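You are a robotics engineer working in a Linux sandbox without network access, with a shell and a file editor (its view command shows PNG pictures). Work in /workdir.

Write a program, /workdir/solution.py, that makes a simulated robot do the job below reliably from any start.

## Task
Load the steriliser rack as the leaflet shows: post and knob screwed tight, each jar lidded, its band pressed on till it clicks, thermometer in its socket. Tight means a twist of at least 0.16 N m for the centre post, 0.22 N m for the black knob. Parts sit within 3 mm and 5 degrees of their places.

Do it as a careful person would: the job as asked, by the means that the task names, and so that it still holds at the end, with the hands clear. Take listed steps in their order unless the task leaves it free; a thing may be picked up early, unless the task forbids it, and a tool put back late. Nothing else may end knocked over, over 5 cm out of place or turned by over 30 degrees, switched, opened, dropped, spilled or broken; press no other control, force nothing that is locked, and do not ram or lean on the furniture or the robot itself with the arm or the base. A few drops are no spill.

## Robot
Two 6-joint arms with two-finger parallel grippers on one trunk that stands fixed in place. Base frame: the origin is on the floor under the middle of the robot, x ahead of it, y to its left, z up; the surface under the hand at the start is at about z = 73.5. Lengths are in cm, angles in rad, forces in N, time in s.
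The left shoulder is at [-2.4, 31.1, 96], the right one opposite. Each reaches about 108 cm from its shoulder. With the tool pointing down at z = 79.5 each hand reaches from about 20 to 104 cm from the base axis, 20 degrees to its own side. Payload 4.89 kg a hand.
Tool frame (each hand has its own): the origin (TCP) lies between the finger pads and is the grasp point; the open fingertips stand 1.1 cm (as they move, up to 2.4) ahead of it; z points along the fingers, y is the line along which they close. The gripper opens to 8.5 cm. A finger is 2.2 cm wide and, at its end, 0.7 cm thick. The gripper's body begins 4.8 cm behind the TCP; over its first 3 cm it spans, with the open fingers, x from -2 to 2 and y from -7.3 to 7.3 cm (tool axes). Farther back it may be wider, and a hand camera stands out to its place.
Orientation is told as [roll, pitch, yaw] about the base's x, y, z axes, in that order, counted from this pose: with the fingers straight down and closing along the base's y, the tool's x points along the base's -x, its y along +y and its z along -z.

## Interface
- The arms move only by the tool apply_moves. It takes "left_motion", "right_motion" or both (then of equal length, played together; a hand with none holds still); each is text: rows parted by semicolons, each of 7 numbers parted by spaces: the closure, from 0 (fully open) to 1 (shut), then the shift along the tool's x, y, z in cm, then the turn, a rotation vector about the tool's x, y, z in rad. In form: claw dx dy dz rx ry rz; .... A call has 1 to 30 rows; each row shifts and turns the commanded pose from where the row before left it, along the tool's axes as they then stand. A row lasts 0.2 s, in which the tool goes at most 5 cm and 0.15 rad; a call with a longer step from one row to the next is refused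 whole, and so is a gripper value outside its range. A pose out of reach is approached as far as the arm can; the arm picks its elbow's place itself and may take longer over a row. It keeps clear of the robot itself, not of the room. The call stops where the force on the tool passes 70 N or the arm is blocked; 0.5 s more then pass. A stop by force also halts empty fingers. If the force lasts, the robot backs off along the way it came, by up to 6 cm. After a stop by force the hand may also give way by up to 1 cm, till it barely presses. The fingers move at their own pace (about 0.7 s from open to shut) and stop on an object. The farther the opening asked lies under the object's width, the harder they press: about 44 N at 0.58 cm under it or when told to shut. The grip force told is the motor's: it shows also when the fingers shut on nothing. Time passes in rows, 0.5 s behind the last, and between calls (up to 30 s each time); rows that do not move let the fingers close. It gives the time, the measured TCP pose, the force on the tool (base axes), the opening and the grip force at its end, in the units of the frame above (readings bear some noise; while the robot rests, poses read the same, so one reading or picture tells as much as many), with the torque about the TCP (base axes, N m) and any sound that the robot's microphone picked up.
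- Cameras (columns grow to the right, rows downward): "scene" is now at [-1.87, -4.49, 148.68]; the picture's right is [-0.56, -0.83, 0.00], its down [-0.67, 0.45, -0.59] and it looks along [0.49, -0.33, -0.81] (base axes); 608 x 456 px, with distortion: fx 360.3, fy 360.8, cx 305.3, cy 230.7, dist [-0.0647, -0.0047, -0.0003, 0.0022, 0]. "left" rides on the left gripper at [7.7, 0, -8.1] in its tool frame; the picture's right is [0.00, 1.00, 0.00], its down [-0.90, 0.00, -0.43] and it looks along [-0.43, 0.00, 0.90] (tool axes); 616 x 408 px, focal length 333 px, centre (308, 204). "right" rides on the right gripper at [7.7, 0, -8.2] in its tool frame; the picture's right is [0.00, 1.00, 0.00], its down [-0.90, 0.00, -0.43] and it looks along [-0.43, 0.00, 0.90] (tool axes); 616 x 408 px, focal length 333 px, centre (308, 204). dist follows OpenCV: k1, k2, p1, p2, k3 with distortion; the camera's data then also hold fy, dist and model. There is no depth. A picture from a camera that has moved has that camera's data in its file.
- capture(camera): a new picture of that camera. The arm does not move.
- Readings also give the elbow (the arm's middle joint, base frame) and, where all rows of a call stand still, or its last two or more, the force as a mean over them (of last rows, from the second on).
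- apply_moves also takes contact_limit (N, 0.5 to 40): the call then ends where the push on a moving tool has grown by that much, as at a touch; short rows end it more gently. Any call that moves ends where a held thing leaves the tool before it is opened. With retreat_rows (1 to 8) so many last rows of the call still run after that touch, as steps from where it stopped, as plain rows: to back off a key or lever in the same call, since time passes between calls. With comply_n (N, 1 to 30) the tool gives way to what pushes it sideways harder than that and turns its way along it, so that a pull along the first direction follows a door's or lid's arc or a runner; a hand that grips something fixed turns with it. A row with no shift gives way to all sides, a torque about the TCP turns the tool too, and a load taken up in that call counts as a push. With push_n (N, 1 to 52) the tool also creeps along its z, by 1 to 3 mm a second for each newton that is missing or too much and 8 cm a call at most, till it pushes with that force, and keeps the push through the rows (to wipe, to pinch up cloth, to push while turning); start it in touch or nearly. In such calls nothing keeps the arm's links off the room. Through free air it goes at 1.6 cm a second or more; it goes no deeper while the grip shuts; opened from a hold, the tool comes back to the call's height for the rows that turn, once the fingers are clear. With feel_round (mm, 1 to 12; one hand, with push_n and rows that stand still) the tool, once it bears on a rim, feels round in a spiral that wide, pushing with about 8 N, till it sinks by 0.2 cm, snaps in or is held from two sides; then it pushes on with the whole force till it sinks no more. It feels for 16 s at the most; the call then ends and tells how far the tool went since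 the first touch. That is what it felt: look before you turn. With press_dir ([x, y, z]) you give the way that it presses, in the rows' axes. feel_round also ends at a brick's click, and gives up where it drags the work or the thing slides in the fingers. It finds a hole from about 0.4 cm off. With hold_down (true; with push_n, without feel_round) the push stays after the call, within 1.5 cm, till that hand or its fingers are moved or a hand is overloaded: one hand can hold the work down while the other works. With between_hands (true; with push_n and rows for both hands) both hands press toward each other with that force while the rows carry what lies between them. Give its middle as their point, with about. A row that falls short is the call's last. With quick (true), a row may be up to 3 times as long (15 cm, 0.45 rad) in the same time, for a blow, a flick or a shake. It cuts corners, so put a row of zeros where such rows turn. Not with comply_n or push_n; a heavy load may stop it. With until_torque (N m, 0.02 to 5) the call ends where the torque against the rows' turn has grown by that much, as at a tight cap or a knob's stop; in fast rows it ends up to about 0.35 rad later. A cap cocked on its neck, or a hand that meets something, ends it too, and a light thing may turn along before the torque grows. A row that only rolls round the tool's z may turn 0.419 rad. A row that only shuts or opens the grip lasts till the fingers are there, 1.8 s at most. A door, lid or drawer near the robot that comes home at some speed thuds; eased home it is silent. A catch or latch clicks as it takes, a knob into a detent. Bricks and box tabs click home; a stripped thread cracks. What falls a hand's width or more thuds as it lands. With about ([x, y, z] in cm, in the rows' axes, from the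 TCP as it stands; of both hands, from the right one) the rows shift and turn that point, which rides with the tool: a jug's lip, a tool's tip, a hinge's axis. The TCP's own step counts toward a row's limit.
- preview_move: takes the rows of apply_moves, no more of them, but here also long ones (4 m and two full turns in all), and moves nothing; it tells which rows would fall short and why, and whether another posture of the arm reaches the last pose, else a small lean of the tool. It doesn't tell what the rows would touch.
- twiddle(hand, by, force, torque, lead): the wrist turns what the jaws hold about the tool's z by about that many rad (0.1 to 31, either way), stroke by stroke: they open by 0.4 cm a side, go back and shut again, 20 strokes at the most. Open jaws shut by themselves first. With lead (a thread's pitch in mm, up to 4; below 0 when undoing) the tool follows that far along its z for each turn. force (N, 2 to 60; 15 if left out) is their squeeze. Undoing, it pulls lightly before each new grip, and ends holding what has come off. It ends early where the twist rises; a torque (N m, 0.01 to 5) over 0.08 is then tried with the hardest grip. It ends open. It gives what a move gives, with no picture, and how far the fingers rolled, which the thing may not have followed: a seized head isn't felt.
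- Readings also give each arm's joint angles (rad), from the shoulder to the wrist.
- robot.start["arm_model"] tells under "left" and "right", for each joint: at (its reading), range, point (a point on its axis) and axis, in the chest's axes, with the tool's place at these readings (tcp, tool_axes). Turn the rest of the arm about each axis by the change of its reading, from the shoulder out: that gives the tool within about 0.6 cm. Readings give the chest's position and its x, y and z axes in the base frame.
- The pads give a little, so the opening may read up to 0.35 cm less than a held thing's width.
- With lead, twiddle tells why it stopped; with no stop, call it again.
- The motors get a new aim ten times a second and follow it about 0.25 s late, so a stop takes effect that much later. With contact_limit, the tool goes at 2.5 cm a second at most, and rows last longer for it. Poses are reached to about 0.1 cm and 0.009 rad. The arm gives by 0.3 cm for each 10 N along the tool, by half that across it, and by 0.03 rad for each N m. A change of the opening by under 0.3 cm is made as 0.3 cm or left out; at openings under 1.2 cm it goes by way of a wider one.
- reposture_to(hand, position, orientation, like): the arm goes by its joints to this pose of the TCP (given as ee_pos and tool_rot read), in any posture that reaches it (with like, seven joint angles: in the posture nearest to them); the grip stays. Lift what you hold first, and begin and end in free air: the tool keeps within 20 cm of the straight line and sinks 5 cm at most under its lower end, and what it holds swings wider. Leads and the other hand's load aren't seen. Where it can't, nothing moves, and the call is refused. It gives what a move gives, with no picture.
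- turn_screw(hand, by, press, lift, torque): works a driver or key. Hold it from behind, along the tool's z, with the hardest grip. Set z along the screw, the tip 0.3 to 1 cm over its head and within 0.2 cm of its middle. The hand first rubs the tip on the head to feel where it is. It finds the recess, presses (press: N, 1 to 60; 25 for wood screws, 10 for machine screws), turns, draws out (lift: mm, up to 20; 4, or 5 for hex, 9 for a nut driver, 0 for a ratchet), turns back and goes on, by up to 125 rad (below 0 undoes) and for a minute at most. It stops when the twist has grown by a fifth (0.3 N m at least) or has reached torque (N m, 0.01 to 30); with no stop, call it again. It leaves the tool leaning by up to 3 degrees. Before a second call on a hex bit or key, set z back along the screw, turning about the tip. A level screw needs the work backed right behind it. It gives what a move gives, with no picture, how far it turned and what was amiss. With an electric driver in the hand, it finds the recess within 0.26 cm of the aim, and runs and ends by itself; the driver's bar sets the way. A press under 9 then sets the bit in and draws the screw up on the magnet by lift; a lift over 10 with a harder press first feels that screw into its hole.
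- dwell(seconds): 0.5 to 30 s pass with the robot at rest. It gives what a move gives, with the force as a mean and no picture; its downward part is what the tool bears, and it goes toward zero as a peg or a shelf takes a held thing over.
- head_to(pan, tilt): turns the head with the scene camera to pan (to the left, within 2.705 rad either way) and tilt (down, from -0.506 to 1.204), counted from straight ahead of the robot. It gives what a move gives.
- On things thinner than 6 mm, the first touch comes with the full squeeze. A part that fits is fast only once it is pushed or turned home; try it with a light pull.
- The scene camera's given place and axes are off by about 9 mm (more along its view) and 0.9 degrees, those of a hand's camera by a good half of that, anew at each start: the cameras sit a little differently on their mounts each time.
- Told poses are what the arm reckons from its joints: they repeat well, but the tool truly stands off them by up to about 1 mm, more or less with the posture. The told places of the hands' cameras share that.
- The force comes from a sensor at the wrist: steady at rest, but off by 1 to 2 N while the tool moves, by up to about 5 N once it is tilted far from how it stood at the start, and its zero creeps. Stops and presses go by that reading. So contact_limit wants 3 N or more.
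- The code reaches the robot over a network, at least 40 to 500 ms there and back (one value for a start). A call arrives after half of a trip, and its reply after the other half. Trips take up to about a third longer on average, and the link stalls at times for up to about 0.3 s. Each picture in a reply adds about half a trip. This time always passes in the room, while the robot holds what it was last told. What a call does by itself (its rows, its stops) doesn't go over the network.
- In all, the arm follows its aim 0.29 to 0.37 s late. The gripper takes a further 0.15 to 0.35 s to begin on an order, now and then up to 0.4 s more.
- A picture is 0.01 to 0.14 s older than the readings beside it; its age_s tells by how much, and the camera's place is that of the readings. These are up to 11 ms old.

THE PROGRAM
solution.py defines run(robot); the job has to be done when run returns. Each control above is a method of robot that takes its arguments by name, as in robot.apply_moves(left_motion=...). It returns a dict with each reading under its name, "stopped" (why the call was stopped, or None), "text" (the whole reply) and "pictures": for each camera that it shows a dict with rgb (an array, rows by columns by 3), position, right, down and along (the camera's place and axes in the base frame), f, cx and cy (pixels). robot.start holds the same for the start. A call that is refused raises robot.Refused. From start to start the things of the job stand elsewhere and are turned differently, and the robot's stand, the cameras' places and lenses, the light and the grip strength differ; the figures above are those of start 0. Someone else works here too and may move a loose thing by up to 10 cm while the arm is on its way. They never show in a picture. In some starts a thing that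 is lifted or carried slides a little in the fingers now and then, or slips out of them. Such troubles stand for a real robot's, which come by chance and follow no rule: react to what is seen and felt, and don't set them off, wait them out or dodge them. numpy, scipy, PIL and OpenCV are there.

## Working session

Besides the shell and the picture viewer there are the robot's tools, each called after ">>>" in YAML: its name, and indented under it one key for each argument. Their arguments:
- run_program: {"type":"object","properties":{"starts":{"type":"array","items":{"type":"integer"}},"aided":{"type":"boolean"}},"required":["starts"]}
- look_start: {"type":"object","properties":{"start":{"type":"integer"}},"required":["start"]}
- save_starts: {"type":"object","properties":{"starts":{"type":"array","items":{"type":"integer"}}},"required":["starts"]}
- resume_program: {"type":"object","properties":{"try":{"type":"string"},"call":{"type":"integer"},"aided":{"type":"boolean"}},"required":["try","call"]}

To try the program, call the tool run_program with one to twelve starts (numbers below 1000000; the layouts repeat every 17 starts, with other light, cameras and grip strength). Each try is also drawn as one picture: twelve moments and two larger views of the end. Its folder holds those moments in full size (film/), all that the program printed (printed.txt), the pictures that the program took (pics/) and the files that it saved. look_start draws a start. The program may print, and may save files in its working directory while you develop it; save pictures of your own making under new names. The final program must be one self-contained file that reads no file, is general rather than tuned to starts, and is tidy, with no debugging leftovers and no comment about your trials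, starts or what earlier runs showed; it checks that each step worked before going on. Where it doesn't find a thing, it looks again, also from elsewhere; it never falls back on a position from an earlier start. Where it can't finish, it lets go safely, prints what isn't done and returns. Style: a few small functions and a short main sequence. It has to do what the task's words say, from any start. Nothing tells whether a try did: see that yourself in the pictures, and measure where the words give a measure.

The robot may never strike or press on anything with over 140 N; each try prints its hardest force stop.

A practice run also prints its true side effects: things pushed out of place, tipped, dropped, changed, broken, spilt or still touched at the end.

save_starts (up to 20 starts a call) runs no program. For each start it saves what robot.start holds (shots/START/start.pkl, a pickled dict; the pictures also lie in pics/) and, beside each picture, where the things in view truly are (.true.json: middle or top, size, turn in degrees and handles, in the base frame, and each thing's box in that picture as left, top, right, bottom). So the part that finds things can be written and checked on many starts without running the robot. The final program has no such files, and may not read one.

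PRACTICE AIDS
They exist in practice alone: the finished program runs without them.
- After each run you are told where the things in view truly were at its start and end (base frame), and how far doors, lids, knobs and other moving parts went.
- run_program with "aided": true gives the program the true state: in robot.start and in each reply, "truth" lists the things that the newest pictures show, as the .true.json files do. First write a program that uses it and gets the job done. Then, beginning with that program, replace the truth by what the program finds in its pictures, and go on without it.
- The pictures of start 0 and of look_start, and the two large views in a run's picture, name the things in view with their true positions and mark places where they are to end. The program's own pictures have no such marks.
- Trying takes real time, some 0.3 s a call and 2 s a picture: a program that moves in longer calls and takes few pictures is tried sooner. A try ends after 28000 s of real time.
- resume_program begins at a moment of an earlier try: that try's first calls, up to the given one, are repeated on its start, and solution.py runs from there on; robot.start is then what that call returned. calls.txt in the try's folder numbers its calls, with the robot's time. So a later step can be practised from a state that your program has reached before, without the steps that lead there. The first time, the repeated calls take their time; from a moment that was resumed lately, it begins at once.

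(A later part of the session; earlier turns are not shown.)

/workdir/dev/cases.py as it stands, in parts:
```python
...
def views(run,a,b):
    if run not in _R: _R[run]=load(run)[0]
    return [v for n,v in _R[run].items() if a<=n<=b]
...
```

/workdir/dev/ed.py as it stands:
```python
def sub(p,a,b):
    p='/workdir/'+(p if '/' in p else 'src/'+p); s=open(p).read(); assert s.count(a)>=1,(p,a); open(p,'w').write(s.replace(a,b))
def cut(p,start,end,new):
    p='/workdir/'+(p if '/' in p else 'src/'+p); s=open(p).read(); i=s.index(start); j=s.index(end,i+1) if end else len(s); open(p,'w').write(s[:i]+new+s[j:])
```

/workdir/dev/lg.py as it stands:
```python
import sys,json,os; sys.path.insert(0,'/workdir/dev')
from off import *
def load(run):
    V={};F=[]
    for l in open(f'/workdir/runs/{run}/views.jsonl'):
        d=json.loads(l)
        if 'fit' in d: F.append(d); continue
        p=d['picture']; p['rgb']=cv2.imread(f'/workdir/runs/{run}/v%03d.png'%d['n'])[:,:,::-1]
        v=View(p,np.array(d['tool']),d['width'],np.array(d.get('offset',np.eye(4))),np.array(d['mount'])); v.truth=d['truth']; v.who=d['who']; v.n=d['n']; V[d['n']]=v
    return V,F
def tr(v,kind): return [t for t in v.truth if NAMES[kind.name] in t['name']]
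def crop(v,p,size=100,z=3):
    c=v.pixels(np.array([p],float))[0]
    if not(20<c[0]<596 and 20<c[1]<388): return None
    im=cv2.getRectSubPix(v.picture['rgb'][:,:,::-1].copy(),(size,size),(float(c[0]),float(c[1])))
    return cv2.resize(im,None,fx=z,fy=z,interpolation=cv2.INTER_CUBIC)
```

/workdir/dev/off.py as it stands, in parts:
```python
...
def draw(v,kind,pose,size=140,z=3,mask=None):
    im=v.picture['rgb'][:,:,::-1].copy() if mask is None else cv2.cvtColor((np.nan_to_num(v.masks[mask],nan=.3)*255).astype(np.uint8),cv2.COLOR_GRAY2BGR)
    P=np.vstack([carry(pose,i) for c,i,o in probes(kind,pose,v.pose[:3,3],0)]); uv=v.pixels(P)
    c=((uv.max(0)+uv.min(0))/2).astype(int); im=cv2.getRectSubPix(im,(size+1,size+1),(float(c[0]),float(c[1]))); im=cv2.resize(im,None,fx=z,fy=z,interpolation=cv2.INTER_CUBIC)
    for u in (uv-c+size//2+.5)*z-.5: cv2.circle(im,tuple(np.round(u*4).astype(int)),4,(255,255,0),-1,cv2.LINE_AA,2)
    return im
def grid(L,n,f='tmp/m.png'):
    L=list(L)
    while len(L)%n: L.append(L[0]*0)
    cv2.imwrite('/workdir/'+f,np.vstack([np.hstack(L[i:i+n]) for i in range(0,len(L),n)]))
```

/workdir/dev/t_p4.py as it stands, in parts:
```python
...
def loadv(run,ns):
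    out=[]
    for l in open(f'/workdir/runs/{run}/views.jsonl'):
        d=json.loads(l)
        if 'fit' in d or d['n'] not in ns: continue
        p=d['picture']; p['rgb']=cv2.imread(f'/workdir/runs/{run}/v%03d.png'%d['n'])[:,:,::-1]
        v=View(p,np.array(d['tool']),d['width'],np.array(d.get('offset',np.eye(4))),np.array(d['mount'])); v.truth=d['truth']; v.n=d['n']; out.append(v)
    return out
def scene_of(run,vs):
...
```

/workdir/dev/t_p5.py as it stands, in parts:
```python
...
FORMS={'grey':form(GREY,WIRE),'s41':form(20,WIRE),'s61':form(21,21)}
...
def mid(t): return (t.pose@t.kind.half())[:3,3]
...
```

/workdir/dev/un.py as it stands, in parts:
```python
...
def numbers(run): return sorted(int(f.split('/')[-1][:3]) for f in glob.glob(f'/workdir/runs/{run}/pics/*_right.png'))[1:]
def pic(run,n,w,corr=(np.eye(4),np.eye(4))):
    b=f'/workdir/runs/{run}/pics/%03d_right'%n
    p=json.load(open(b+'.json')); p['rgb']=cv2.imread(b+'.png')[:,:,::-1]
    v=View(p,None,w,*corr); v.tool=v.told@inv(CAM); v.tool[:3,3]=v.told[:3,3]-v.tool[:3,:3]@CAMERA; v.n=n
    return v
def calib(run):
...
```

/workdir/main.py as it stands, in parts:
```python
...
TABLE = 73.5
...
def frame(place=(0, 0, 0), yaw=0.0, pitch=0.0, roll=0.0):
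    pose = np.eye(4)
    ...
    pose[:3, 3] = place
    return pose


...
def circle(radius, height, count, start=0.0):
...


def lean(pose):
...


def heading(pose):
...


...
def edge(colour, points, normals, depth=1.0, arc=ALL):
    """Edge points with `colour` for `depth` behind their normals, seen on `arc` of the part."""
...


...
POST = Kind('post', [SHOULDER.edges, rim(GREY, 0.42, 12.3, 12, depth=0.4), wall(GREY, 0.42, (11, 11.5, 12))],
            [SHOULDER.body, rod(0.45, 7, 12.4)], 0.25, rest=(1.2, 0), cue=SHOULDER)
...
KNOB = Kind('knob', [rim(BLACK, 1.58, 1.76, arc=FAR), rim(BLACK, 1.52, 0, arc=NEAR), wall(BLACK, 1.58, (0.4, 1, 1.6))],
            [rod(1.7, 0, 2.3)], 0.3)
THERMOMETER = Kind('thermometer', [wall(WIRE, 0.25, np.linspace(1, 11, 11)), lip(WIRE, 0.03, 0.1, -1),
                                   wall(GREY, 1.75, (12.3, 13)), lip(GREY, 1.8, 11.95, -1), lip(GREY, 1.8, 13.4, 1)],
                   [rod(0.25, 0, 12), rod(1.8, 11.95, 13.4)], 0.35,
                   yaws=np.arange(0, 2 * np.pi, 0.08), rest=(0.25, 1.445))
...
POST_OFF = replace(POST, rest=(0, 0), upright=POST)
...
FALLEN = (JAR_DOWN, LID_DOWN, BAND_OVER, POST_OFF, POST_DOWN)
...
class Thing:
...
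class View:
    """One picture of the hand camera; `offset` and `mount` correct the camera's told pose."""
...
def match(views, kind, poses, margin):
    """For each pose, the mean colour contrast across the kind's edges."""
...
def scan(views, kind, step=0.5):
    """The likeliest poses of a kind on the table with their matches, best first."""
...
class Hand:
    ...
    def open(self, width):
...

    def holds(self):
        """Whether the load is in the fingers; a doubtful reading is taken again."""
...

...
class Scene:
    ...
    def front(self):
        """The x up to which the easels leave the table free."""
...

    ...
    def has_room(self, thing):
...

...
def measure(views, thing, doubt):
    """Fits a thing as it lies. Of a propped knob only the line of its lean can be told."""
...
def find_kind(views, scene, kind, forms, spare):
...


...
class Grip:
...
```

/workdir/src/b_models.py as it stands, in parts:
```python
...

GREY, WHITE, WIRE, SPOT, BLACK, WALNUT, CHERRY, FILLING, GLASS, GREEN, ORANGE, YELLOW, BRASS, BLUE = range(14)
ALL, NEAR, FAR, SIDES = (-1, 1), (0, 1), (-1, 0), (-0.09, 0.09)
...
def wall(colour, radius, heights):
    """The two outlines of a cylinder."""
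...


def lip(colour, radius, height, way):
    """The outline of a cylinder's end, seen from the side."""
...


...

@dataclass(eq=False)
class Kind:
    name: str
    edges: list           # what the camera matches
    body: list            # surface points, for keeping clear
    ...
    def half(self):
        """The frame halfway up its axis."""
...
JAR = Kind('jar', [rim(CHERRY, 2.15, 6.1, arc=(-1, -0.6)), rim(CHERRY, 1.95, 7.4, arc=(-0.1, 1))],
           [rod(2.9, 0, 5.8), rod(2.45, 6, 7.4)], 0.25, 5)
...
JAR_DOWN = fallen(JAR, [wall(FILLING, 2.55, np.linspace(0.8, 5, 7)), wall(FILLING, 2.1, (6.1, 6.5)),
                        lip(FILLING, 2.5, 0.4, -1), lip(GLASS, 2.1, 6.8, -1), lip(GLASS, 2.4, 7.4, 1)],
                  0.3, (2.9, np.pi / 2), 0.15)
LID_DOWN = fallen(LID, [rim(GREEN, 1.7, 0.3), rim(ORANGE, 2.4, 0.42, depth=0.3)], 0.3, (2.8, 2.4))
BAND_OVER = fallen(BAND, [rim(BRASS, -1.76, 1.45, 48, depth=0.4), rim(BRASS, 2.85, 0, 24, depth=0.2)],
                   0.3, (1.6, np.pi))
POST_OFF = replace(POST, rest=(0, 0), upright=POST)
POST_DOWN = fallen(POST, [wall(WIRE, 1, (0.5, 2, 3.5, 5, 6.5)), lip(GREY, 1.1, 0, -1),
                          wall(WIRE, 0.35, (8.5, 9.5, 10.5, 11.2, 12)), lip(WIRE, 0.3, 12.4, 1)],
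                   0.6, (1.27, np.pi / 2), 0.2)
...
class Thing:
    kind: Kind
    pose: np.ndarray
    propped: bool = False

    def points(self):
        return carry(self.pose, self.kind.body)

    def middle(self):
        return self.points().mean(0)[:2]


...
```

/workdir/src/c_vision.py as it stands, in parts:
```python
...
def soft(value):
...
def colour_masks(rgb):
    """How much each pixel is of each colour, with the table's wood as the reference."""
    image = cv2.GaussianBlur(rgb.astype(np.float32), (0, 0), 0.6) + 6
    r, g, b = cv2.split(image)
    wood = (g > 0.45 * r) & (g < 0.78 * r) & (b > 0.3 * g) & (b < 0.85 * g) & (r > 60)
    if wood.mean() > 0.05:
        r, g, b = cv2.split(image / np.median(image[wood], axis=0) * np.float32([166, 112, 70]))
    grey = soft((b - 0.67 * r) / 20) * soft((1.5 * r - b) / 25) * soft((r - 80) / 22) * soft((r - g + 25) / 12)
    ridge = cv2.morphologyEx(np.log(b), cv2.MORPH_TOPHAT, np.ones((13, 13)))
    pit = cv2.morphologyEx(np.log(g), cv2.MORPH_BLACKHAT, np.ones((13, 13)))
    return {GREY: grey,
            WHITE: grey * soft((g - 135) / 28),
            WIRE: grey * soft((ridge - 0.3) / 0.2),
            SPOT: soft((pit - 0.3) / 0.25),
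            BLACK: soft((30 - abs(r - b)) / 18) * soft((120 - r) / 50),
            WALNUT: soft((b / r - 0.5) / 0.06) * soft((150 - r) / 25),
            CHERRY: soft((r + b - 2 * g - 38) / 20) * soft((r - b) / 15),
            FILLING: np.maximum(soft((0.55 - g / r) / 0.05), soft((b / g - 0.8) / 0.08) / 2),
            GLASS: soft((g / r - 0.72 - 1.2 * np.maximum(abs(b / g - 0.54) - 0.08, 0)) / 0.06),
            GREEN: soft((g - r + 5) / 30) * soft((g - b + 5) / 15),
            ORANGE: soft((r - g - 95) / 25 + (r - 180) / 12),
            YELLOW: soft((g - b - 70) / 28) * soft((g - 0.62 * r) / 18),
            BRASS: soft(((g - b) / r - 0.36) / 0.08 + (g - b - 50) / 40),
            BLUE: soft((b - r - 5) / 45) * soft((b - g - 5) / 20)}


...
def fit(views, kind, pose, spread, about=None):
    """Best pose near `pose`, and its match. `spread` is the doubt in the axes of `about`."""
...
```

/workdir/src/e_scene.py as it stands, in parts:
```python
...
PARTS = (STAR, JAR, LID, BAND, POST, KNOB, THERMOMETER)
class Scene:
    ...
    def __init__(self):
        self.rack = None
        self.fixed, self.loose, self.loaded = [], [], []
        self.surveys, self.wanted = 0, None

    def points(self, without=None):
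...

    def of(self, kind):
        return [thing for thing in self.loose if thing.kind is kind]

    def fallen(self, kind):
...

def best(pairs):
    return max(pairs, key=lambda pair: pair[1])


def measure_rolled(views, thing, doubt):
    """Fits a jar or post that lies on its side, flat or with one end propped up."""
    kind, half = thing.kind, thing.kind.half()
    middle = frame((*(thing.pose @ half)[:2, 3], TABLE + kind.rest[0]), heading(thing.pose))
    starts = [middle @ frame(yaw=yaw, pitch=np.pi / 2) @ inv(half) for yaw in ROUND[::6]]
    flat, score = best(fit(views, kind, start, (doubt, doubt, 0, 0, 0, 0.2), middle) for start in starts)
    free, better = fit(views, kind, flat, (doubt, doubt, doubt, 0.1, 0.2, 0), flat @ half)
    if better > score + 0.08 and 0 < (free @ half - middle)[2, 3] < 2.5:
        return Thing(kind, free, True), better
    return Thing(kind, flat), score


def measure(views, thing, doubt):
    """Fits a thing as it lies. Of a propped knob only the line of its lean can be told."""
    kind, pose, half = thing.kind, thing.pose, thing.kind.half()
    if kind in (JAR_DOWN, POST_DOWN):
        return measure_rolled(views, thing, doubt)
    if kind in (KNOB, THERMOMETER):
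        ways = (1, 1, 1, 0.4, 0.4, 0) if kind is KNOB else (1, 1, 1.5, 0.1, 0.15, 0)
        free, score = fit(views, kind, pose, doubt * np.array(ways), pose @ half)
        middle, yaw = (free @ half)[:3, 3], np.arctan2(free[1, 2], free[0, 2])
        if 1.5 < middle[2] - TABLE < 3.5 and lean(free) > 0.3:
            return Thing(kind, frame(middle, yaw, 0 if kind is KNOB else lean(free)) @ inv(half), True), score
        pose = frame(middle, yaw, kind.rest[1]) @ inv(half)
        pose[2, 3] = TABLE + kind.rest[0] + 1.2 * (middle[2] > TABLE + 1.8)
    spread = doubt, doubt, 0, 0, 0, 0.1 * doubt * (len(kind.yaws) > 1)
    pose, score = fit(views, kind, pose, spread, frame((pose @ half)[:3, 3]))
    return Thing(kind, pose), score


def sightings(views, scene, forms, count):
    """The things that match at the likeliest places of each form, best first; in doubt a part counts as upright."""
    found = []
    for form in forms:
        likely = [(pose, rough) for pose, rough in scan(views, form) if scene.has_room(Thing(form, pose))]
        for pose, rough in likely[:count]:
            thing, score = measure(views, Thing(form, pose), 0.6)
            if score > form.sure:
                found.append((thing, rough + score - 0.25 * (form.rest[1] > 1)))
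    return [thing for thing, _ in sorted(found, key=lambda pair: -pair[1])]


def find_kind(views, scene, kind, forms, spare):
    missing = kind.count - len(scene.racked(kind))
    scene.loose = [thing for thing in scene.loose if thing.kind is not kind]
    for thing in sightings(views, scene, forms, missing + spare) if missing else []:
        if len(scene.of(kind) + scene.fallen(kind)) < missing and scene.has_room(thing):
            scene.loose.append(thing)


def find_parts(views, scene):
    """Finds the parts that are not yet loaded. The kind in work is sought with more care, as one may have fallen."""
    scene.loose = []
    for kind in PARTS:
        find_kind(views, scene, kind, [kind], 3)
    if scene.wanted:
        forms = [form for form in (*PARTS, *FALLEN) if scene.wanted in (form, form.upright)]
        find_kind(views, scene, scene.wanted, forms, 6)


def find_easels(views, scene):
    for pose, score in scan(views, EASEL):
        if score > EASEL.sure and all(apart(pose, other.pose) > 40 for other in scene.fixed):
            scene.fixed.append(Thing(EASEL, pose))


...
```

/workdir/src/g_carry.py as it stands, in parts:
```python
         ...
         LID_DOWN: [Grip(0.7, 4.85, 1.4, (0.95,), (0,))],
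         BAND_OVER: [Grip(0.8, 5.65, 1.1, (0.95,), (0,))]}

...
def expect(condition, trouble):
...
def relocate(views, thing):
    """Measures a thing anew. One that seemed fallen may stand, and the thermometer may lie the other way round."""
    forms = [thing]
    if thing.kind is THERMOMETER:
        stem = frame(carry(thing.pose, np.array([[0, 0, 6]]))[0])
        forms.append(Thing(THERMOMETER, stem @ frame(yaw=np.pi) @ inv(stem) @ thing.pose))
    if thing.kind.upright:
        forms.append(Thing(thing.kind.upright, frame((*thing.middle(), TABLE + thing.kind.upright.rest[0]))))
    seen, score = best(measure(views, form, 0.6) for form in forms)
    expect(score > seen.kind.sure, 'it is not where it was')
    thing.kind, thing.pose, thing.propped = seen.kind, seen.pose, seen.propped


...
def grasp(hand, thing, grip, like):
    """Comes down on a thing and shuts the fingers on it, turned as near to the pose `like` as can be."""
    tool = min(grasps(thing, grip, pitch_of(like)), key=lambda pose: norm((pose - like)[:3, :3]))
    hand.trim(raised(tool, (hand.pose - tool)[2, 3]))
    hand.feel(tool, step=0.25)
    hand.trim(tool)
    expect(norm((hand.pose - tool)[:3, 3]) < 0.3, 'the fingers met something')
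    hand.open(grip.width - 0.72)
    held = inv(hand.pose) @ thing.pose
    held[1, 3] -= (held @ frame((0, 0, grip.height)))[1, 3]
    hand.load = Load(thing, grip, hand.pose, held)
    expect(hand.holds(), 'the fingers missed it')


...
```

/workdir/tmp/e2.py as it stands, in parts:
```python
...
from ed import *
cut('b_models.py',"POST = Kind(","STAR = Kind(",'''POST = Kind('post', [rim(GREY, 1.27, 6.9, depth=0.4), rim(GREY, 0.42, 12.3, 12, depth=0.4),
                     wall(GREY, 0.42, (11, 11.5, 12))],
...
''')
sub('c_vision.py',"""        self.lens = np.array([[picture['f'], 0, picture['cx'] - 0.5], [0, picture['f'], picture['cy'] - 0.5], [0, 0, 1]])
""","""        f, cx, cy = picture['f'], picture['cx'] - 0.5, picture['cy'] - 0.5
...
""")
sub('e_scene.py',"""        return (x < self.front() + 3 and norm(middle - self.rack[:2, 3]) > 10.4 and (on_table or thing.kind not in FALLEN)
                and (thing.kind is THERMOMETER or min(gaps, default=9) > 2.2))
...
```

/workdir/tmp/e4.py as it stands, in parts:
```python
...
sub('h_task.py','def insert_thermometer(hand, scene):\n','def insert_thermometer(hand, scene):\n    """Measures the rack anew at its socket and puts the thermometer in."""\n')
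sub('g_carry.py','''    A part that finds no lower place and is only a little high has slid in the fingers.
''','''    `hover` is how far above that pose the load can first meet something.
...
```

```bash
cd /workdir && cat > dev/t_p6.py <<'EOF'
import sys; sys.path.insert(0,'/workdir/dev')
from t_p5 import *
import un
f=FORMS['s41']; M.POST_DOWN=f
C=[c for c in C if len(c[2])==6 and not c[0].startswith(('019','021_start14'))]
def first_of(tag):
    if tag=='start131':
        corr,_=un.calib('037_start131'); return [un.pic('037_start131',n,8.53,corr) for n in un.numbers('037_start131')[:6]]
    run=tag.split(':')[0]
    rows=[json.loads(l) for l in open(f'/workdir/runs/{run}/views.jsonl')]; rows=[r for r in rows if 'fit' not in r]
    return [View(v.picture,v.tool,v.width,np.array(rows[-1].get('offset',np.eye(4))),np.array(rows[-1]['mount'])) for v in loadv(run,[r['n'] for r in rows[:6]])]
def one(i):
    tag,c,vs,sc=C[i]; first=first_of(tag); out=f'{tag:16} dx {(vs[0].tool-first[0].tool)[0,3]:.0f} front {sc.front():.0f}'
    sc.loose=[]
    for k in (KNOB,THERMOMETER): find_kind(vs,sc,k,[k],3)
    for form in (f,POST,POST_OFF):
        likely=[(Thing(form,p),r) for p,r in M.scan(vs,form)]; likely=[x for x in likely if sc.has_room(x[0])][:7]
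        out+='\n    '
        for x,r in likely:
            th,s=M.measure(vs,x,0.6)
            if s<form.sure: continue
            true=norm(mid(th)[:2]-c[:2])<2.5
            out+=f"{'*'*int(true)}{mid(th)[:2].round(0)} {r:.2f}+{s:.2f}-{match(first,form,th.pose[None],0.45)[0]:.2f} | "
    return out
if __name__=='__main__':
    with Pool(2) as p:
        for o in p.imap(one,range(len(C))): print(o,flush=True)
EOF
timeout 3000 python dev/t_p6.py > tmp/p6.txt 2>&1; cat tmp/p6.txt | tr -s ' ' | sed 's/0\././g; s/\. / /g; s/\.\]/]/g'
```

```text
020_start9:80 dx -5 front 82
 *[ 43 -81] .74+.82-.00 | *[ 43 -81] .53+.82-.00 | [ 77 -53] .48+.73-.50 | [ 5 -85] .47+.44--.00 | [ 77 -28] .46+.43-.32 | [ 86 -28] .46+.80-.26 | *[ 43 -81] .44+.81-.00 | 
 [ 39 -79] .41+.37--.00 | 
 [ 39 -79] .42+.37--.00 | 
021_start1:594 dx -5 front 82
 *[ 49 -49] .81+.86--.00 | [ 57 -74] .61+.53-.58 | *[ 49 -49] .54+.86--.00 | [ 57 -74] .52+.66-.70 | [ 86 -28] .47+.79-.12 | [ 78 -48] .42+.42-.28 | [ 82 -37] .42+.40-.48 | 
 [ 43 -84] .56+.31-.02 | 
 
021_start10:496 dx -5 front 81
 *[ 48 -57] .76+.85-.00 | *[ 48 -57] .59+.85-.00 | [ 82 -65] .55+.74-.20 | [ 86 -28] .51+.76--.01 | [ 82 -32] .46+.41-.21 | [ 53 -51] .42+.44--.01 | [ 82 -14] .42+.68-.40 | 
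 [31 1] .27+.26-.07 | 
 [ 79 -63] .31+.29-.04 | 
021_start10:518 dx 4 front 81
 *[ 48 -57] .82+.89-.00 | [82 -9] .56+.66-.53 | *[ 48 -57] .49+.89-.00 | [ 76 -71] .47+.61-.45 | [ 82 -36] .46+.39-.28 | [ 82 -29] .45+.33-.50 | [ 45 -6] .43+.41--.00 | 
 [ 45 -6] .46+.29--.01 | [3 -7] .30+.32--.00 | 
 [3 -7] .30+.30-.02 | 
038_start1:65 dx -5 front 82
 *[ 64 -69] .82+.88--.02 | [ 57 -74] .58+.65-.71 | [ 57 -74] .52+.65-.70 | [ 58 -47] .43+.39-.28 | [ 63 -35] .42+.44-.32 | *[ 64 -69] .42+.87--.02 | [ 76 -51] .40+.45-.30 | 
 
 
038_start1:129 dx 4 front 82
 *[ 48 -65] .75+.77-.00 | [ 57 -74] .56+.65-.71 | [ 55 -74] .51+.53-.44 | [ 82 -37] .47+.66-.58 | [82 -7] .46+.71-.43 | *[ 48 -65] .41+.76-.00 | *[ 49 -65] .39+.82-.00 | 
 [ 8 -52] .36+.27-.01 | [ 44 -64] .33+.31--.01 | 
 [ 44 -64] .38+.31--.00 | 
038_start1:169 dx 0 front 82
 *[ 48 -65] .90+.84-.00 | [ 57 -74] .59+.54-.59 | [ 87 -34] .57+.51-.28 | [82 -9] .56+.60-.55 | [ 82 -14] .51+.48-.52 | *[ 48 -65] .50+.84-.00 | [ 57 -74] .49+.54-.59 | 
 [ 78 -9] .34+.28-.42 | 
 [ 79 -9] .33+.28-.42 | [8 -3] .29+.27-.43 | 
038_start1:207 dx -5 front 82
 *[ 48 -65] .91+.86-.00 | [ 57 -74] .61+.56-.59 | [ 87 -27] .61+.72-.23 | [ 57 -74] .50+.66-.70 | [ 56 -65] .50+.51--.00 | [ 78 -5] .47+.43-.33 | [ 82 -36] .45+.50-.24 | 
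 
 
038_start12:67 dx -5 front 72
 [ 65 -71] .74+.73-.62 | *[ 68 -5] .65+.79-.03 | *[ 68 -5] .57+.79-.03 | [ 72 -3] .51+.54-.31 | [ 72 -24] .49+.38-.34 | [72 -4] .44+.43-.43 | *[ 68 -5] .41+.80-.03 | 
 [71 3] .34+.26-.02 | 
 
038_start12:104 dx 4 front 72
 [ 65 -71] .63+.67-.68 | *[ 68 -5] .62+.72-.04 | [72 -4] .56+.53-.43 | [ 72 -31] .50+.43-.38 | *[ 68 -5] .47+.73-.05 | [ 72 -23] .46+.38-.33 | [ 46 -47] .42+.38-.28 | 
 
 
038_start13:66 dx -5 front 76
 *[ 71 -59] .61+.66-.06 | [ 54 -81] .59+.76-.56 | [77 -7] .56+.54-.45 | [ 77 -36] .53+.45-.49 | *[ 71 -59] .51+.66-.06 | [ 54 -81] .48+.76-.55 | [ 81 -28] .47+.58-.35 | 
 
 
038_start13:88 dx 4 front 76
 [ 53 -81] .59+.53-.57 | [77 -8] .54+.52-.46 | [ 53 -81] .52+.53-.57 | *[ 71 -58] .50+.55-.02 | [ 77 -36] .46+.40-.29 | [77 -8] .42+.52-.47 | [ 77 -15] .41+.37-.43 | 
 [ 76 -12] .32+.27--.03 | 
 [ 76 -12] .32+.25-.01 | 
038_start13:124 dx -0 front 76
 [ 53 -81] .61+.57-.60 | *[ 71 -58] .57+.66-.09 | [ 77 -28] .56+.45-.49 | [ 77 -28] .53+.49-.49 | [ 53 -81] .48+.56-.60 | *[ 71 -59] .48+.65-.07 | [77 -9] .47+.49-.49 | 
 [27 5] .36+.30-.29 | [25 ] .32+.28-.28 | [ 74 -9] .30+.26-.39 | [76 -3] .30+.30-.42 | 
 [27 5] .33+.30-.28 | [ 75 -9] .31+.26-.39 | [76 -2] .30+.29-.42 | [25 1] .29+.25-.28 | 
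038_start5:63 dx -5 front 76
 [ 66 -8] .70+.77-.49 | [ 81 -28] .52+.66-.38 | [ 66 -8] .50+.77-.48 | [ 72 -81] .50+.48-.30 | [ 72 -81] .49+.48-.29 | [ 77 -36] .48+.48-.35 | [ 68 -83] .47+.40-.22 | 
 [ 7 -74] .43+.30--.03 | 
 
038_start5:96 dx 4 front 76
 [ 67 -8] .61+.58-.61 | [77 -8] .60+.57-.50 | [ 77 -36] .45+.42-.30 | [ 66 -8] .43+.60-.49 | [77 -8] .43+.56-.50 | *[ 76 -74] .42+.43--.03 | [ 77 -55] .41+.35-.34 | 
 [ 26 -15] .32+.38-.05 | 
 [ 26 -15] .32+.35--.01 | 
038_start5:130 dx 0 front 76
 [ 67 -8] .61+.56-.60 | [ 77 -28] .58+.46-.46 | *[ 76 -74] .52+.55--.03 | [ 77 -37] .51+.44-.50 | [77 -9] .51+.52-.51 | [ 67 -8] .44+.56-.60 | [ 67 -8] .41+.56-.60 | 
 [ 74 -9] .33+.28-.37 | [76 -3] .31+.30-.44 | 
 [ 75 -9] .32+.28-.37 | [76 -3] .30+.29-.44 | 
start131 dx -5 front 71
 *[ 66 -6] .63+.86--.01 | [ 65 -7] .61+.67-.65 | *[ 66 -6] .49+.86--.01 | [ 72 -3] .47+.49-.39 | [72 -4] .46+.51-.35 | [ 71 -53] .46+.41-.06 | [77 -7] .40+.54-.15 | 
 
 
start131 dx 4 front 71
 [ 65 -71] .62+.62-.62 | *[ 66 -6] .60+.75-.00 | [ 72 -31] .50+.49-.45 | [ 72 -24] .45+.52-.37 | [72 -3] .45+.47-.51 | *[ 66 -6] .44+.74--.00 | [ 69 -55] .43+.40-.06 | 
 
 
start131 dx 0 front 71
 [ 65 -71] .63+.63-.60 | *[ 66 -6] .61+.81--.01 | [ 72 -31] .56+.46-.44 | [72 -3] .50+.47-.46 | *[ 66 -6] .49+.81--.01 | [ 72 -1] .49+.41-.45 | [72 -3] .39+.47-.46 | 
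 [71 1] .28+.31-.31 | 
 [72 2] .28+.31-.30 | 
```

```bash
cd /workdir
cat > dev/t_k38.py <<'EOF'
import sys; sys.path.insert(0,'/workdir/dev')
from lg import *
V,F=load('038_start11'); L=[]
for n in sorted(V):
    v=V[n]
    if 874<n<1050:
        T=tr(v,KNOB); c=np.array(T[0]['centre']) if T else np.array([55.6,-60.8,75.2])
        if 'table' in v.who and n>900: continue
        im=crop(v,c,100 if 'take' in v.who else 50,2 if 'take' in v.who else 4)
        if im is not None:
            im=(255*(im/255.)**0.6).astype(np.uint8); cv2.putText(im,str(n),(3,14),0,0.45,(255,255,0)); L.append(im)
L=L[:16]
V,F=load('038_start3')
print([(n,V[n].who[:20]) for n in sorted(V) if 70<n<130])
for n in sorted(V):
    v=V[n]
    if 70<n<130 and 'sight' in v.who:
        L.append(cv2.resize(v.picture['rgb'][:,104:512,::-1],(200,200)))
grid(L,8)
EOF
python dev/t_k38.py; sed -n '/EXP drop/,/parts/p' runs/038_start3/log.txt | grep -v -E "sightings|preview|overview|rolled" | cut -c1-190 | head -30; cat runs/038_start3/printed.txt
```

```text
[(81, 'take<fetch<put<persi'), (95, 'set_in<fetch<put<per'), (100, 'sight<put<persist<pe'), (103, 'overview<sight<put<p'), (106, 'overview<sight<put<p'), (111, 'overview<table_views'), (114, 'overview<table_views'), (117, 'overview<table_views'), (121, 'overview<table_views'), (124, 'overview<table_views'), (128, 'overview<table_views')]
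   EXP drop jar row 9 of 13
93 _dropmove<bring<set_in<fetch  [61.63 -39.58 95.06] [0.01 -0.00 -0.66] F [0 0 0] w 5.01 0 t290/421
94 holds<bring<set_in<fetch  [61.63 -39.58 95.06] [0.01 -0.00 -0.66] F [0 0 0] w 5.01 0 t291/421
   fit rack find_rack<set_in<fetch<put<persist v95 [55.18 -39.50 73.58] lean 0.0 moved [-0.01 -0.05 0.00] score 0.55 err [0.08 0.00 0.13] tilt 0
96 holds<set_in<fetch<put  [61.63 -39.58 95.06] [0.01 -0.00 -0.66] F [0 0 0] w 5.01 0 t293/424
97 holds<set_in<fetch<put  [61.63 -39.58 95.06] [0.01 -0.00 -0.66] F [0 0 0] w 5.01 0 t295/425
98 open<release<set_in<fetch  [61.63 -39.58 95.06] [0.01 -0.00 -0.66] F [0 0 0] w 6.99 0 t296/426
99 move<_dropmove<withdraw<sight  [61.60 -39.58 102.08] [0.01 -0.00 -0.66] F [0 -1 -0] w 6.99 0 t297/427
   fit jar sight<put<persist<persist<run v100 [61.37 -39.30 74.78] lean 0.0 moved [-0.44 0.16 0.00] score 0.00 err [4.97 -5.50 -0.02] tilt 72
   fit jar sight<put<persist<persist<run v106 [61.82 -39.82 74.78] lean 0.0 moved [0.01 -0.36 0.00] score 0.00 err [5.42 -6.02 -0.02] tilt 72
!! MISHAP it is not in its place
107 open<release<let_go<persist  [61.06 -35.46 104.81] [0.01 0.44 0.00] F [-0 -2 1] w 8.28 0 t304/435
108 move<_dropmove<withdraw<let_go  [61.06 -35.46 104.81] [0.01 0.44 0.00] F [-0 -1 1] w 8.28 0 t305/435
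   fit rack find_rack<survey<persist<persist<run v128 [55.20 -39.51 73.58] lean 0.0 moved [0.00 -0.06 0.00] score 0.56 err [0.10 -0.01 0.13] tilt 0
   parts star[59.6 -7.4] lid[55.7 -89.9] lid[64.6 -56.5] lid[39.0 -57.6] lid[36.7 -71.6] lid[24.5 -77.8] band[56.7 -56.2] band[50.6 -64.4] band[65.6 -88.7] band[47.1 -73.9] band[42.6 -1.4] k
post: it slipped over its place
EXP drop jar 9 of 13
jar: it slipped over its place
jar: it is not in its place
jar: it does not go in
jar: it does not go in
jar: it is not where it was
jar: it is not where it was
jar: it does not go in
jar: it is not where it was
jar: it is not where it was
jar: it slipped
Not done: the jar is not in its place. Still to be loaded: star, jar, lid, band, knob, thermometer.
calls 479 real 2512 s
```

View /workdir/tmp/m.png

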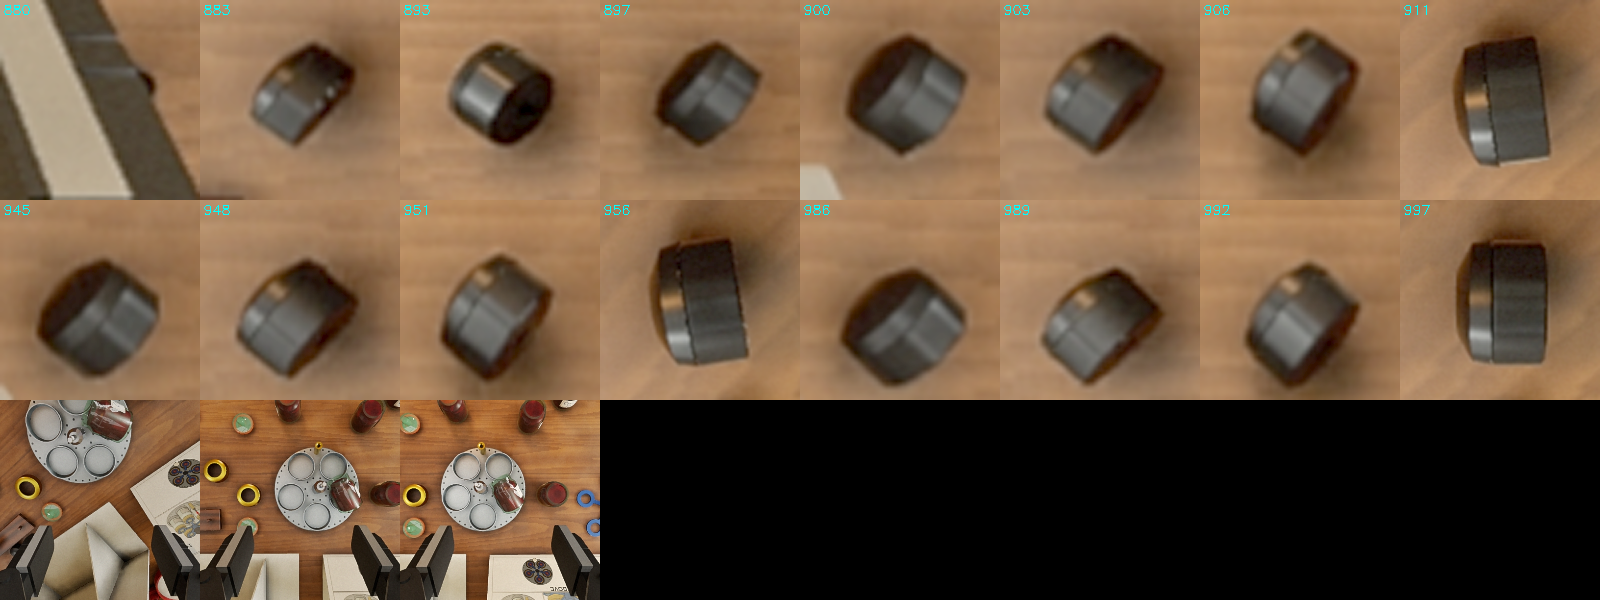

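```bash
cd /workdir && cp -r src tmp/src_038 && python - <<'EOF'
import sys; sys.path.insert(0,'dev')
from ed import *
sub('b_models.py','GREY, WHITE, WIRE, SPOT, BLACK, WALNUT, CHERRY, FILLING, GLASS, GREEN, ORANGE, YELLOW, BRASS, BLUE = range(14)',
    'GREY, WHITE, WIRE, STEEL, SPOT, BLACK, WALNUT, CHERRY, FILLING, GLASS, GREEN, ORANGE, YELLOW, BRASS, BLUE = range(15)')
cut('b_models.py','POST_DOWN = fallen','\n\n@dataclass(eq=False)\nclass Thing','''POST_DOWN = fallen(POST, [wall(STEEL, 1, (0.5, 2, 3.5, 5, 6.5)), lip(STEEL, 1.1, 0, -1),
                          wall(WIRE, 0.35, (8.5, 9.5, 10.5, 11.2, 12)), lip(WIRE, 0.3, 12.4, 1)],
                   0.35, (1.27, np.pi / 2), 0.2)
KNOB_DOWN = fallen(KNOB, [wall(BLACK, 1.62, (0.2, 0.6, 1, 1.4)), lip(BLACK, 1.55, 0, -1), lip(BLACK, 1.4, 1.95, 1)],
                   0.35, (1.65, np.pi / 2))
FALLEN = (JAR_DOWN, LID_DOWN, BAND_OVER, POST_OFF, POST_DOWN, KNOB_DOWN)
''')
sub('b_models.py','''    propped: bool = False
''','''    propped: bool = False
    missed: bool = False  # a close look or the fingers did not find it so
''')
sub('c_vision.py',"""    ridge = cv2.morphologyEx(np.log(b), cv2.MORPH_TOPHAT, np.ones((13, 13)))
""","""    thin, thick = (cv2.morphologyEx(np.log(b), cv2.MORPH_TOPHAT, np.ones((size, size))) for size in (13, 41))
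""")
sub('c_vision.py',"""            WIRE: grey * soft((ridge - 0.3) / 0.2),
""","""            WIRE: grey * soft((thin - 0.3) / 0.2),
            STEEL: grey * soft((thick - 0.3) / 0.2),
""")
sub('e_scene.py',"""        self.fixed, self.loose, self.loaded = [], [], []
        self.surveys, self.wanted = 0, None
""","""        self.fixed, self.loose, self.loaded, self.phantoms = [], [], [], []
        self.first_views, self.surveys, self.wanted = [], 0, None
""")
sub('e_scene.py',"""    def of(self, kind):""","""    def background(self, thing):
        \"\"\"How well a fallen form matched at its place before anything was touched.\"\"\"
        return match(self.first_views, thing.kind, thing.pose[None], 0.45)[0] if thing.kind in FALLEN else 0

    def doubt(self, thing):
        \"\"\"What counts against a sighting: that the part would lie on its side, and each miss of it there.\"\"\"
        misses = sum(other.kind is thing.kind and norm(other.middle() - thing.middle()) < 2 for other in self.phantoms)
        return 0.25 * (thing.kind.rest[1] > 1) + 0.4 * misses

    def of(self, kind):""")
cut('e_scene.py','def sightings','def find_kind','''def sightings(views, scene, forms, count):
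    """The things that match at the likeliest places of each form, best first."""
    found = []
    for form in forms:
        places = [(Thing(form, pose), rough) for pose, rough in scan(views, form)]
        likely = [(thing, rough - scene.background(thing)) for thing, rough in places if scene.has_room(thing)]
        for thing, rough in best_first(likely)[:count]:
            thing, score = measure(views, thing, 0.6)
            score -= scene.background(thing)
            if score > form.sure:
                found.append((thing, rough + score - scene.doubt(thing)))
    return [thing for thing, _ in best_first(found)]


''')
sub('e_scene.py','''def best(pairs):
    return max(pairs, key=lambda pair: pair[1])
''','''def best_first(pairs):
    return sorted(pairs, key=lambda pair: -pair[1])
''')
sub('e_scene.py',"flat, score = best(fit(views, kind, start, (doubt, doubt, 0, 0, 0, 0.2), middle) for start in starts)","flat, score = best_first(fit(views, kind, start, (doubt, doubt, 0, 0, 0, 0.2), middle) for start in starts)[0]")
sub('g_carry.py',"""    seen, score = best(measure(views, form, 0.6) for form in forms)
    expect(score > seen.kind.sure, 'it is not where it was')
""","""    seen, score = best_first(measure(views, form, 0.6) for form in forms)[0]
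    thing.missed = score < seen.kind.sure
    expect(not thing.missed, 'it is not where it was')
""")
sub('g_carry.py',"""    expect(hand.holds(), 'the fingers missed it')""","""    thing.missed = not hand.holds()
    expect(not thing.missed, 'the fingers missed it')""")
sub('e_scene.py',"""    scene.loose = []
    for kind in PARTS:""","""    scene.phantoms += [thing for thing in scene.loose if thing.missed]
    scene.loose = []
    for kind in PARTS:""")
sub('e_scene.py',"""                find_easels(views, scene)
""","""                scene.first_views = views
                find_easels(views, scene)
""")
sub('e_scene.py','''    """Fits a jar or post that lies on its side, flat or with one end propped up."""''','''    """Fits a part that lies on its side, flat or with one end propped up."""''')
sub('e_scene.py',"if kind in (JAR_DOWN, POST_DOWN):","if kind in (JAR_DOWN, POST_DOWN, KNOB_DOWN):")
sub('g_carry.py',"""         BAND_OVER: [Grip(0.8""","""         KNOB_DOWN: [Grip(1.0, 3.31, 0.8, (0.95,), (0,))],
         BAND_OVER: [Grip(0.8""")
EOF
python dev/mk.py
cat > dev/t_k39.py <<'EOF'
import sys; sys.path.insert(0,'/workdir/dev')
from t_p4 import *
def rows_of(run): return [r for r in (json.loads(l) for l in open(f'/workdir/runs/{run}/views.jsonl')) if 'fit' not in r]
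def first_of(run):
    rows=rows_of(run)
    return [View(v.picture,v.tool,v.width,np.array(rows[-1].get('offset',np.eye(4))),np.array(rows[-1]['mount'])) for v in loadv(run,[r['n'] for r in rows[:6]])]
def mid(t): return (t.pose@t.kind.half())[:3,3]
if __name__=='__main__':
    run='038_start11'; L=[]
    ns=[r['n'] for r in rows_of(run) if r['n']>874]
    sc=scene_of(run,None); sc.first_views=first_of(run)
    for g in (ns[:6],ns[6:9],ns[6:10],ns[10:16],ns[16:19],ns[16:20],ns[26:30]):
        vs=loadv(run,g); T=[t for v in vs for t in tr(v,KNOB)]; c=np.array(T[0]['centre']) if T else np.array([55.6,-60.8,75.2])
        th,s=measure(vs,Thing(KNOB_DOWN,frame(c,0,np.pi/2)),0.6)
        m=frame(mid(th)); rev=m@frame(yaw=np.pi)@inv(m)@th.pose
        print(len(vs),round(s,2),mid(th)-c,round(heading(th.pose),2),th.propped,'reversed',round(fit(vs,KNOB_DOWN,rev,(0.3,0.3,0,0,0,0.1),m)[1],2),'upright',round(measure(vs,Thing(KNOB,frame((*c[:2],TABLE))),0.6)[1],2))
        if len(vs)==6: print([(t.kind.rest,mid(t).round(1)) for t in sightings(vs,sc,[KNOB,KNOB_DOWN],7)])
        if len(vs)==4: L+=[draw(v,KNOB_DOWN,th.pose,100 if i==3 else 50,2 if i==3 else 4)[:200,:200] for i,v in enumerate(vs)]+[draw(v,KNOB_DOWN,th.pose,100 if i==3 else 50,2 if i==3 else 4,BLACK)[:200,:200] for i,v in enumerate(vs)]
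    run='038_start3'; ns=[r['n'] for r in rows_of(run) if r['n']>108 and 'table' in r['who']]
    sc=scene_of(run,None); sc.first_views=first_of(run)
    for g in (ns[:6],ns[6:12],ns[12:18]):
        vs=loadv(run,g); c=np.array([t for v in vs for t in tr(v,JAR) if t['tilt']>30][0]['centre'])
        P=[(Thing(JAR_DOWN,p),r) for p,r in scan(vs,JAR_DOWN)]
        near=[(i,round(float(r),2),mid(t).round(1)) for i,(t,r) in enumerate(P) if norm(mid(t)[:2]-sc.rack[:2,3])<11]
        print(c,near)
        t=min(P,key=lambda p:norm(mid(p[0])[:2]-c[:2]))[0]; th,s=measure(vs,t,0.6); print(round(s,2),mid(th)-c,np.degrees(lean(th.pose)),heading(th.pose))
        if len(L)<32: L+=[draw(v,JAR_DOWN,th.pose,100,2,m)[:200,:200] for m in (None,FILLING) for v in (vs[1],vs[4])]
    grid(L,8)
EOF
python dev/t_k39.py
```

```text
6 0.66 [ 0.115306   -0.01972699 -0.05      ] -2.19 False reversed 0.65 upright 0.5
[((0, 0), array([ 55.6, -60.4,  75.9])), ((1.65, 1.5707963267948966), array([ 55.3, -60.8,  75.2]))]
3 0.61 [-0.30004418 -0.02963573 -0.05      ] -2.19 False reversed 0.61 upright 0.44
4 0.62 [ 0.06762393 -0.03782846 -0.05      ] -2.19 False reversed 0.62 upright 0.39
6 0.6 [-0.00125278 -0.01778147 -0.05      ] -2.31 False reversed 0.59 upright 0.4
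[((0, 0), array([ 56.3, -60.8,  75.4])), ((1.65, 1.5707963267948966), array([ 56. , -61. ,  75.2]))]
3 0.6 [ 0.70479761  0.05757093 -0.05      ] 0.87 False reversed 0.6 upright 0.43
4 0.62 [ 0.03168367 -0.11317668 -0.05      ] -2.26 False reversed 0.61 upright 0.37
4 0.62 [ 0.06858008 -0.05337932 -0.05      ] -2.32 False reversed 0.61 upright 0.36
[ 56.4 -33.8  78.5] [(38, 0.18, array([ 56.3, -50.2,  76.4]))]
0.27 [-0.24585153 11.33842817 -2.1       ] 89.99999999999999 1.6466089516395452
[ 56.4 -33.8  78.5] [(18, 0.22, array([ 49.6, -34.8,  76.4])), (24, 0.21, array([ 62.1, -37.3,  76.4]))]
0.18 [ 5.76552036 -4.06517549 -2.1       ] 89.99999999999999 -3.077157860513857
[ 56.4 -33.8  78.5] []
0.31 [-0.16448007  9.47716183 -2.1       ] 89.99999999999999 -1.4409310062212668
```

View /workdir/tmp/m.png

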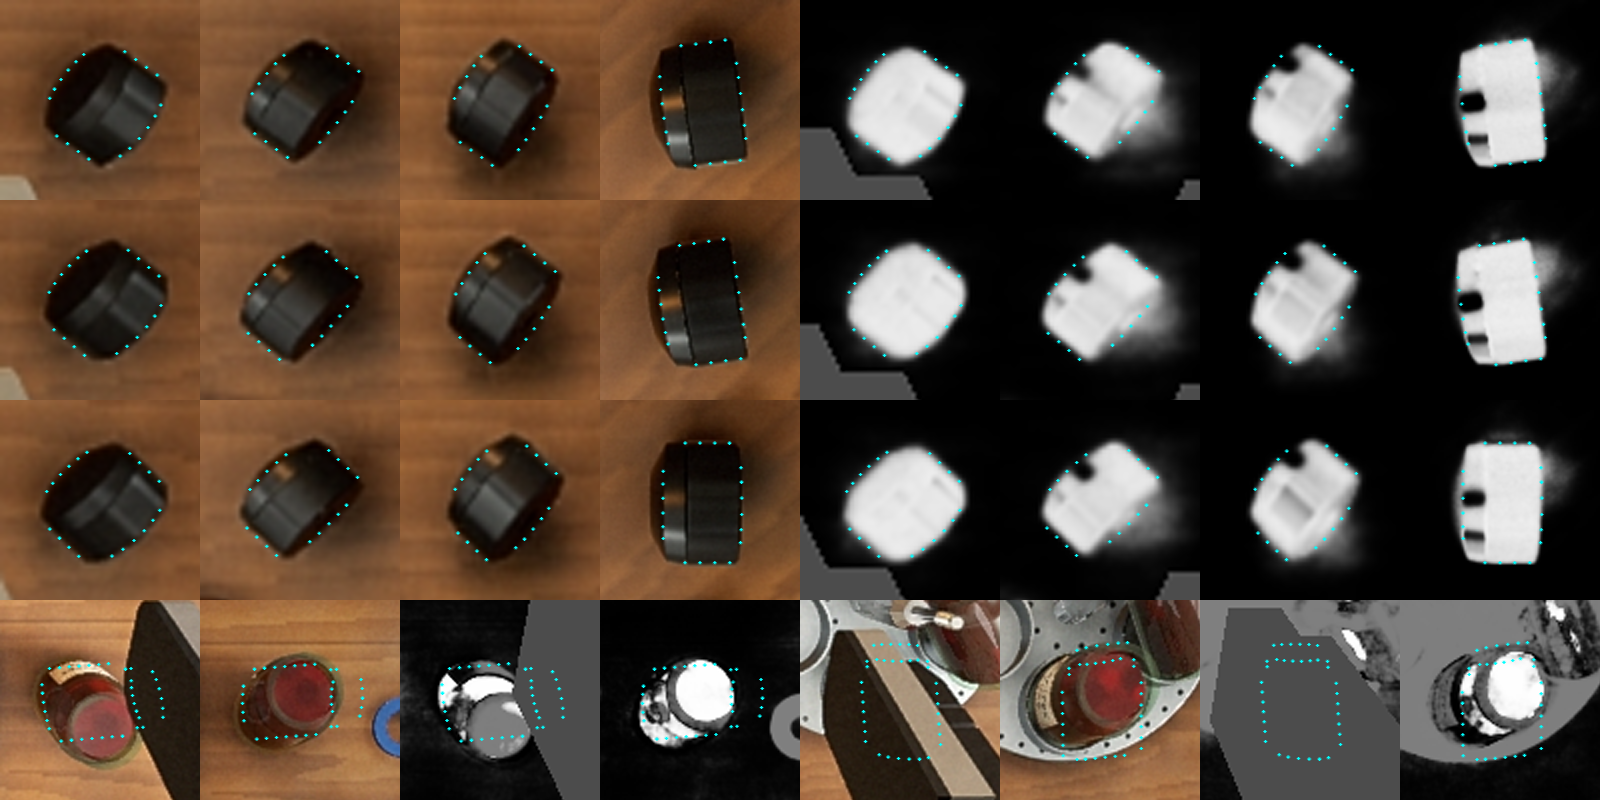

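```bash
cd /workdir && cat > dev/t_k40.py <<'EOF'
import sys; sys.path.insert(0,'/workdir/dev')
from t_k39 import *
run='038_start11'; ns=[r['n'] for r in rows_of(run) if r['n']>874]
G=[loadv(run,g) for g in (ns[6:9],ns[6:10],ns[16:19],ns[16:20],ns[26:29],ns[26:30])]
def wide(r,h,way,a): return edge(BLACK,circle(r,h,24),circle(0.05,way,24),0.5,(a,1))
def dome(r,h,s): return edge(BLACK,circle(r,h,24),circle(s,1,24)/np.hypot(s,1),0.5,(-0.4,0.4))
Fs={'a':[wall(BLACK,1.62,(0.2,0.6,1,1.4)),lip(BLACK,1.58,0,-1),lip(BLACK,1.4,1.95,1),lip(BLACK,0.05,2.3,1)],
    'b':[wall(BLACK,1.62,(0.2,0.8,1.4)),wide(1.58,0,-1,0.2),dome(1.4,1.95,0.4),lip(BLACK,0.05,2.3,1)],
    'c':[wall(BLACK,1.62,(0.2,0.8,1.4)),wide(1.58,0,-1,0.2),wide(1.6,1.8,1,0.2),lip(BLACK,0.05,2.3,1)],
    'd':[wall(BLACK,1.62,(0.2,0.8,1.4)),lip(BLACK,1.58,0,-1),wall(BLACK,1.4,(1.95,)),wall(BLACK,0.9,(2.15,)),lip(BLACK,0.05,2.3,1)]}
for k,e in Fs.items():
    f=fallen(KNOB,e,0.35,(1.65,np.pi/2)); out=k
    for vs in G:
        T=[t for v in loadv(run,[ns[ns.index(vs[0].n)+3]]) for t in tr(v,KNOB)]; c=np.array(T[0]['centre']); r=[]
        for yaw in (-2.25,-2.25+np.pi):
            m=frame((*c[:2],75.15)); r.append(fit(vs,f,m@frame(yaw=yaw,pitch=np.pi/2)@inv(f.half()),(0.6,0.6,0,0,0,0.2),m)[1])
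        out+=f' | n{len(vs)} {r[0]:.2f} {r[1]:.2f}'
    print(out)
EOF
python dev/t_k40.py
```

```text
a | n3 0.62 0.56 | n4 0.59 0.54 | n3 0.61 0.55 | n4 0.59 0.53 | n3 0.62 0.57 | n4 0.62 0.53
b | n3 0.62 0.56 | n4 0.61 0.55 | n3 0.61 0.56 | n4 0.60 0.52 | n3 0.61 0.55 | n4 0.64 0.54
c | n3 0.58 0.55 | n4 0.58 0.55 | n3 0.57 0.54 | n4 0.56 0.54 | n3 0.58 0.54 | n4 0.58 0.54
d | n3 0.59 0.51 | n4 0.57 0.48 | n3 0.58 0.51 | n4 0.56 0.46 | n3 0.58 0.50 | n4 0.59 0.46
```

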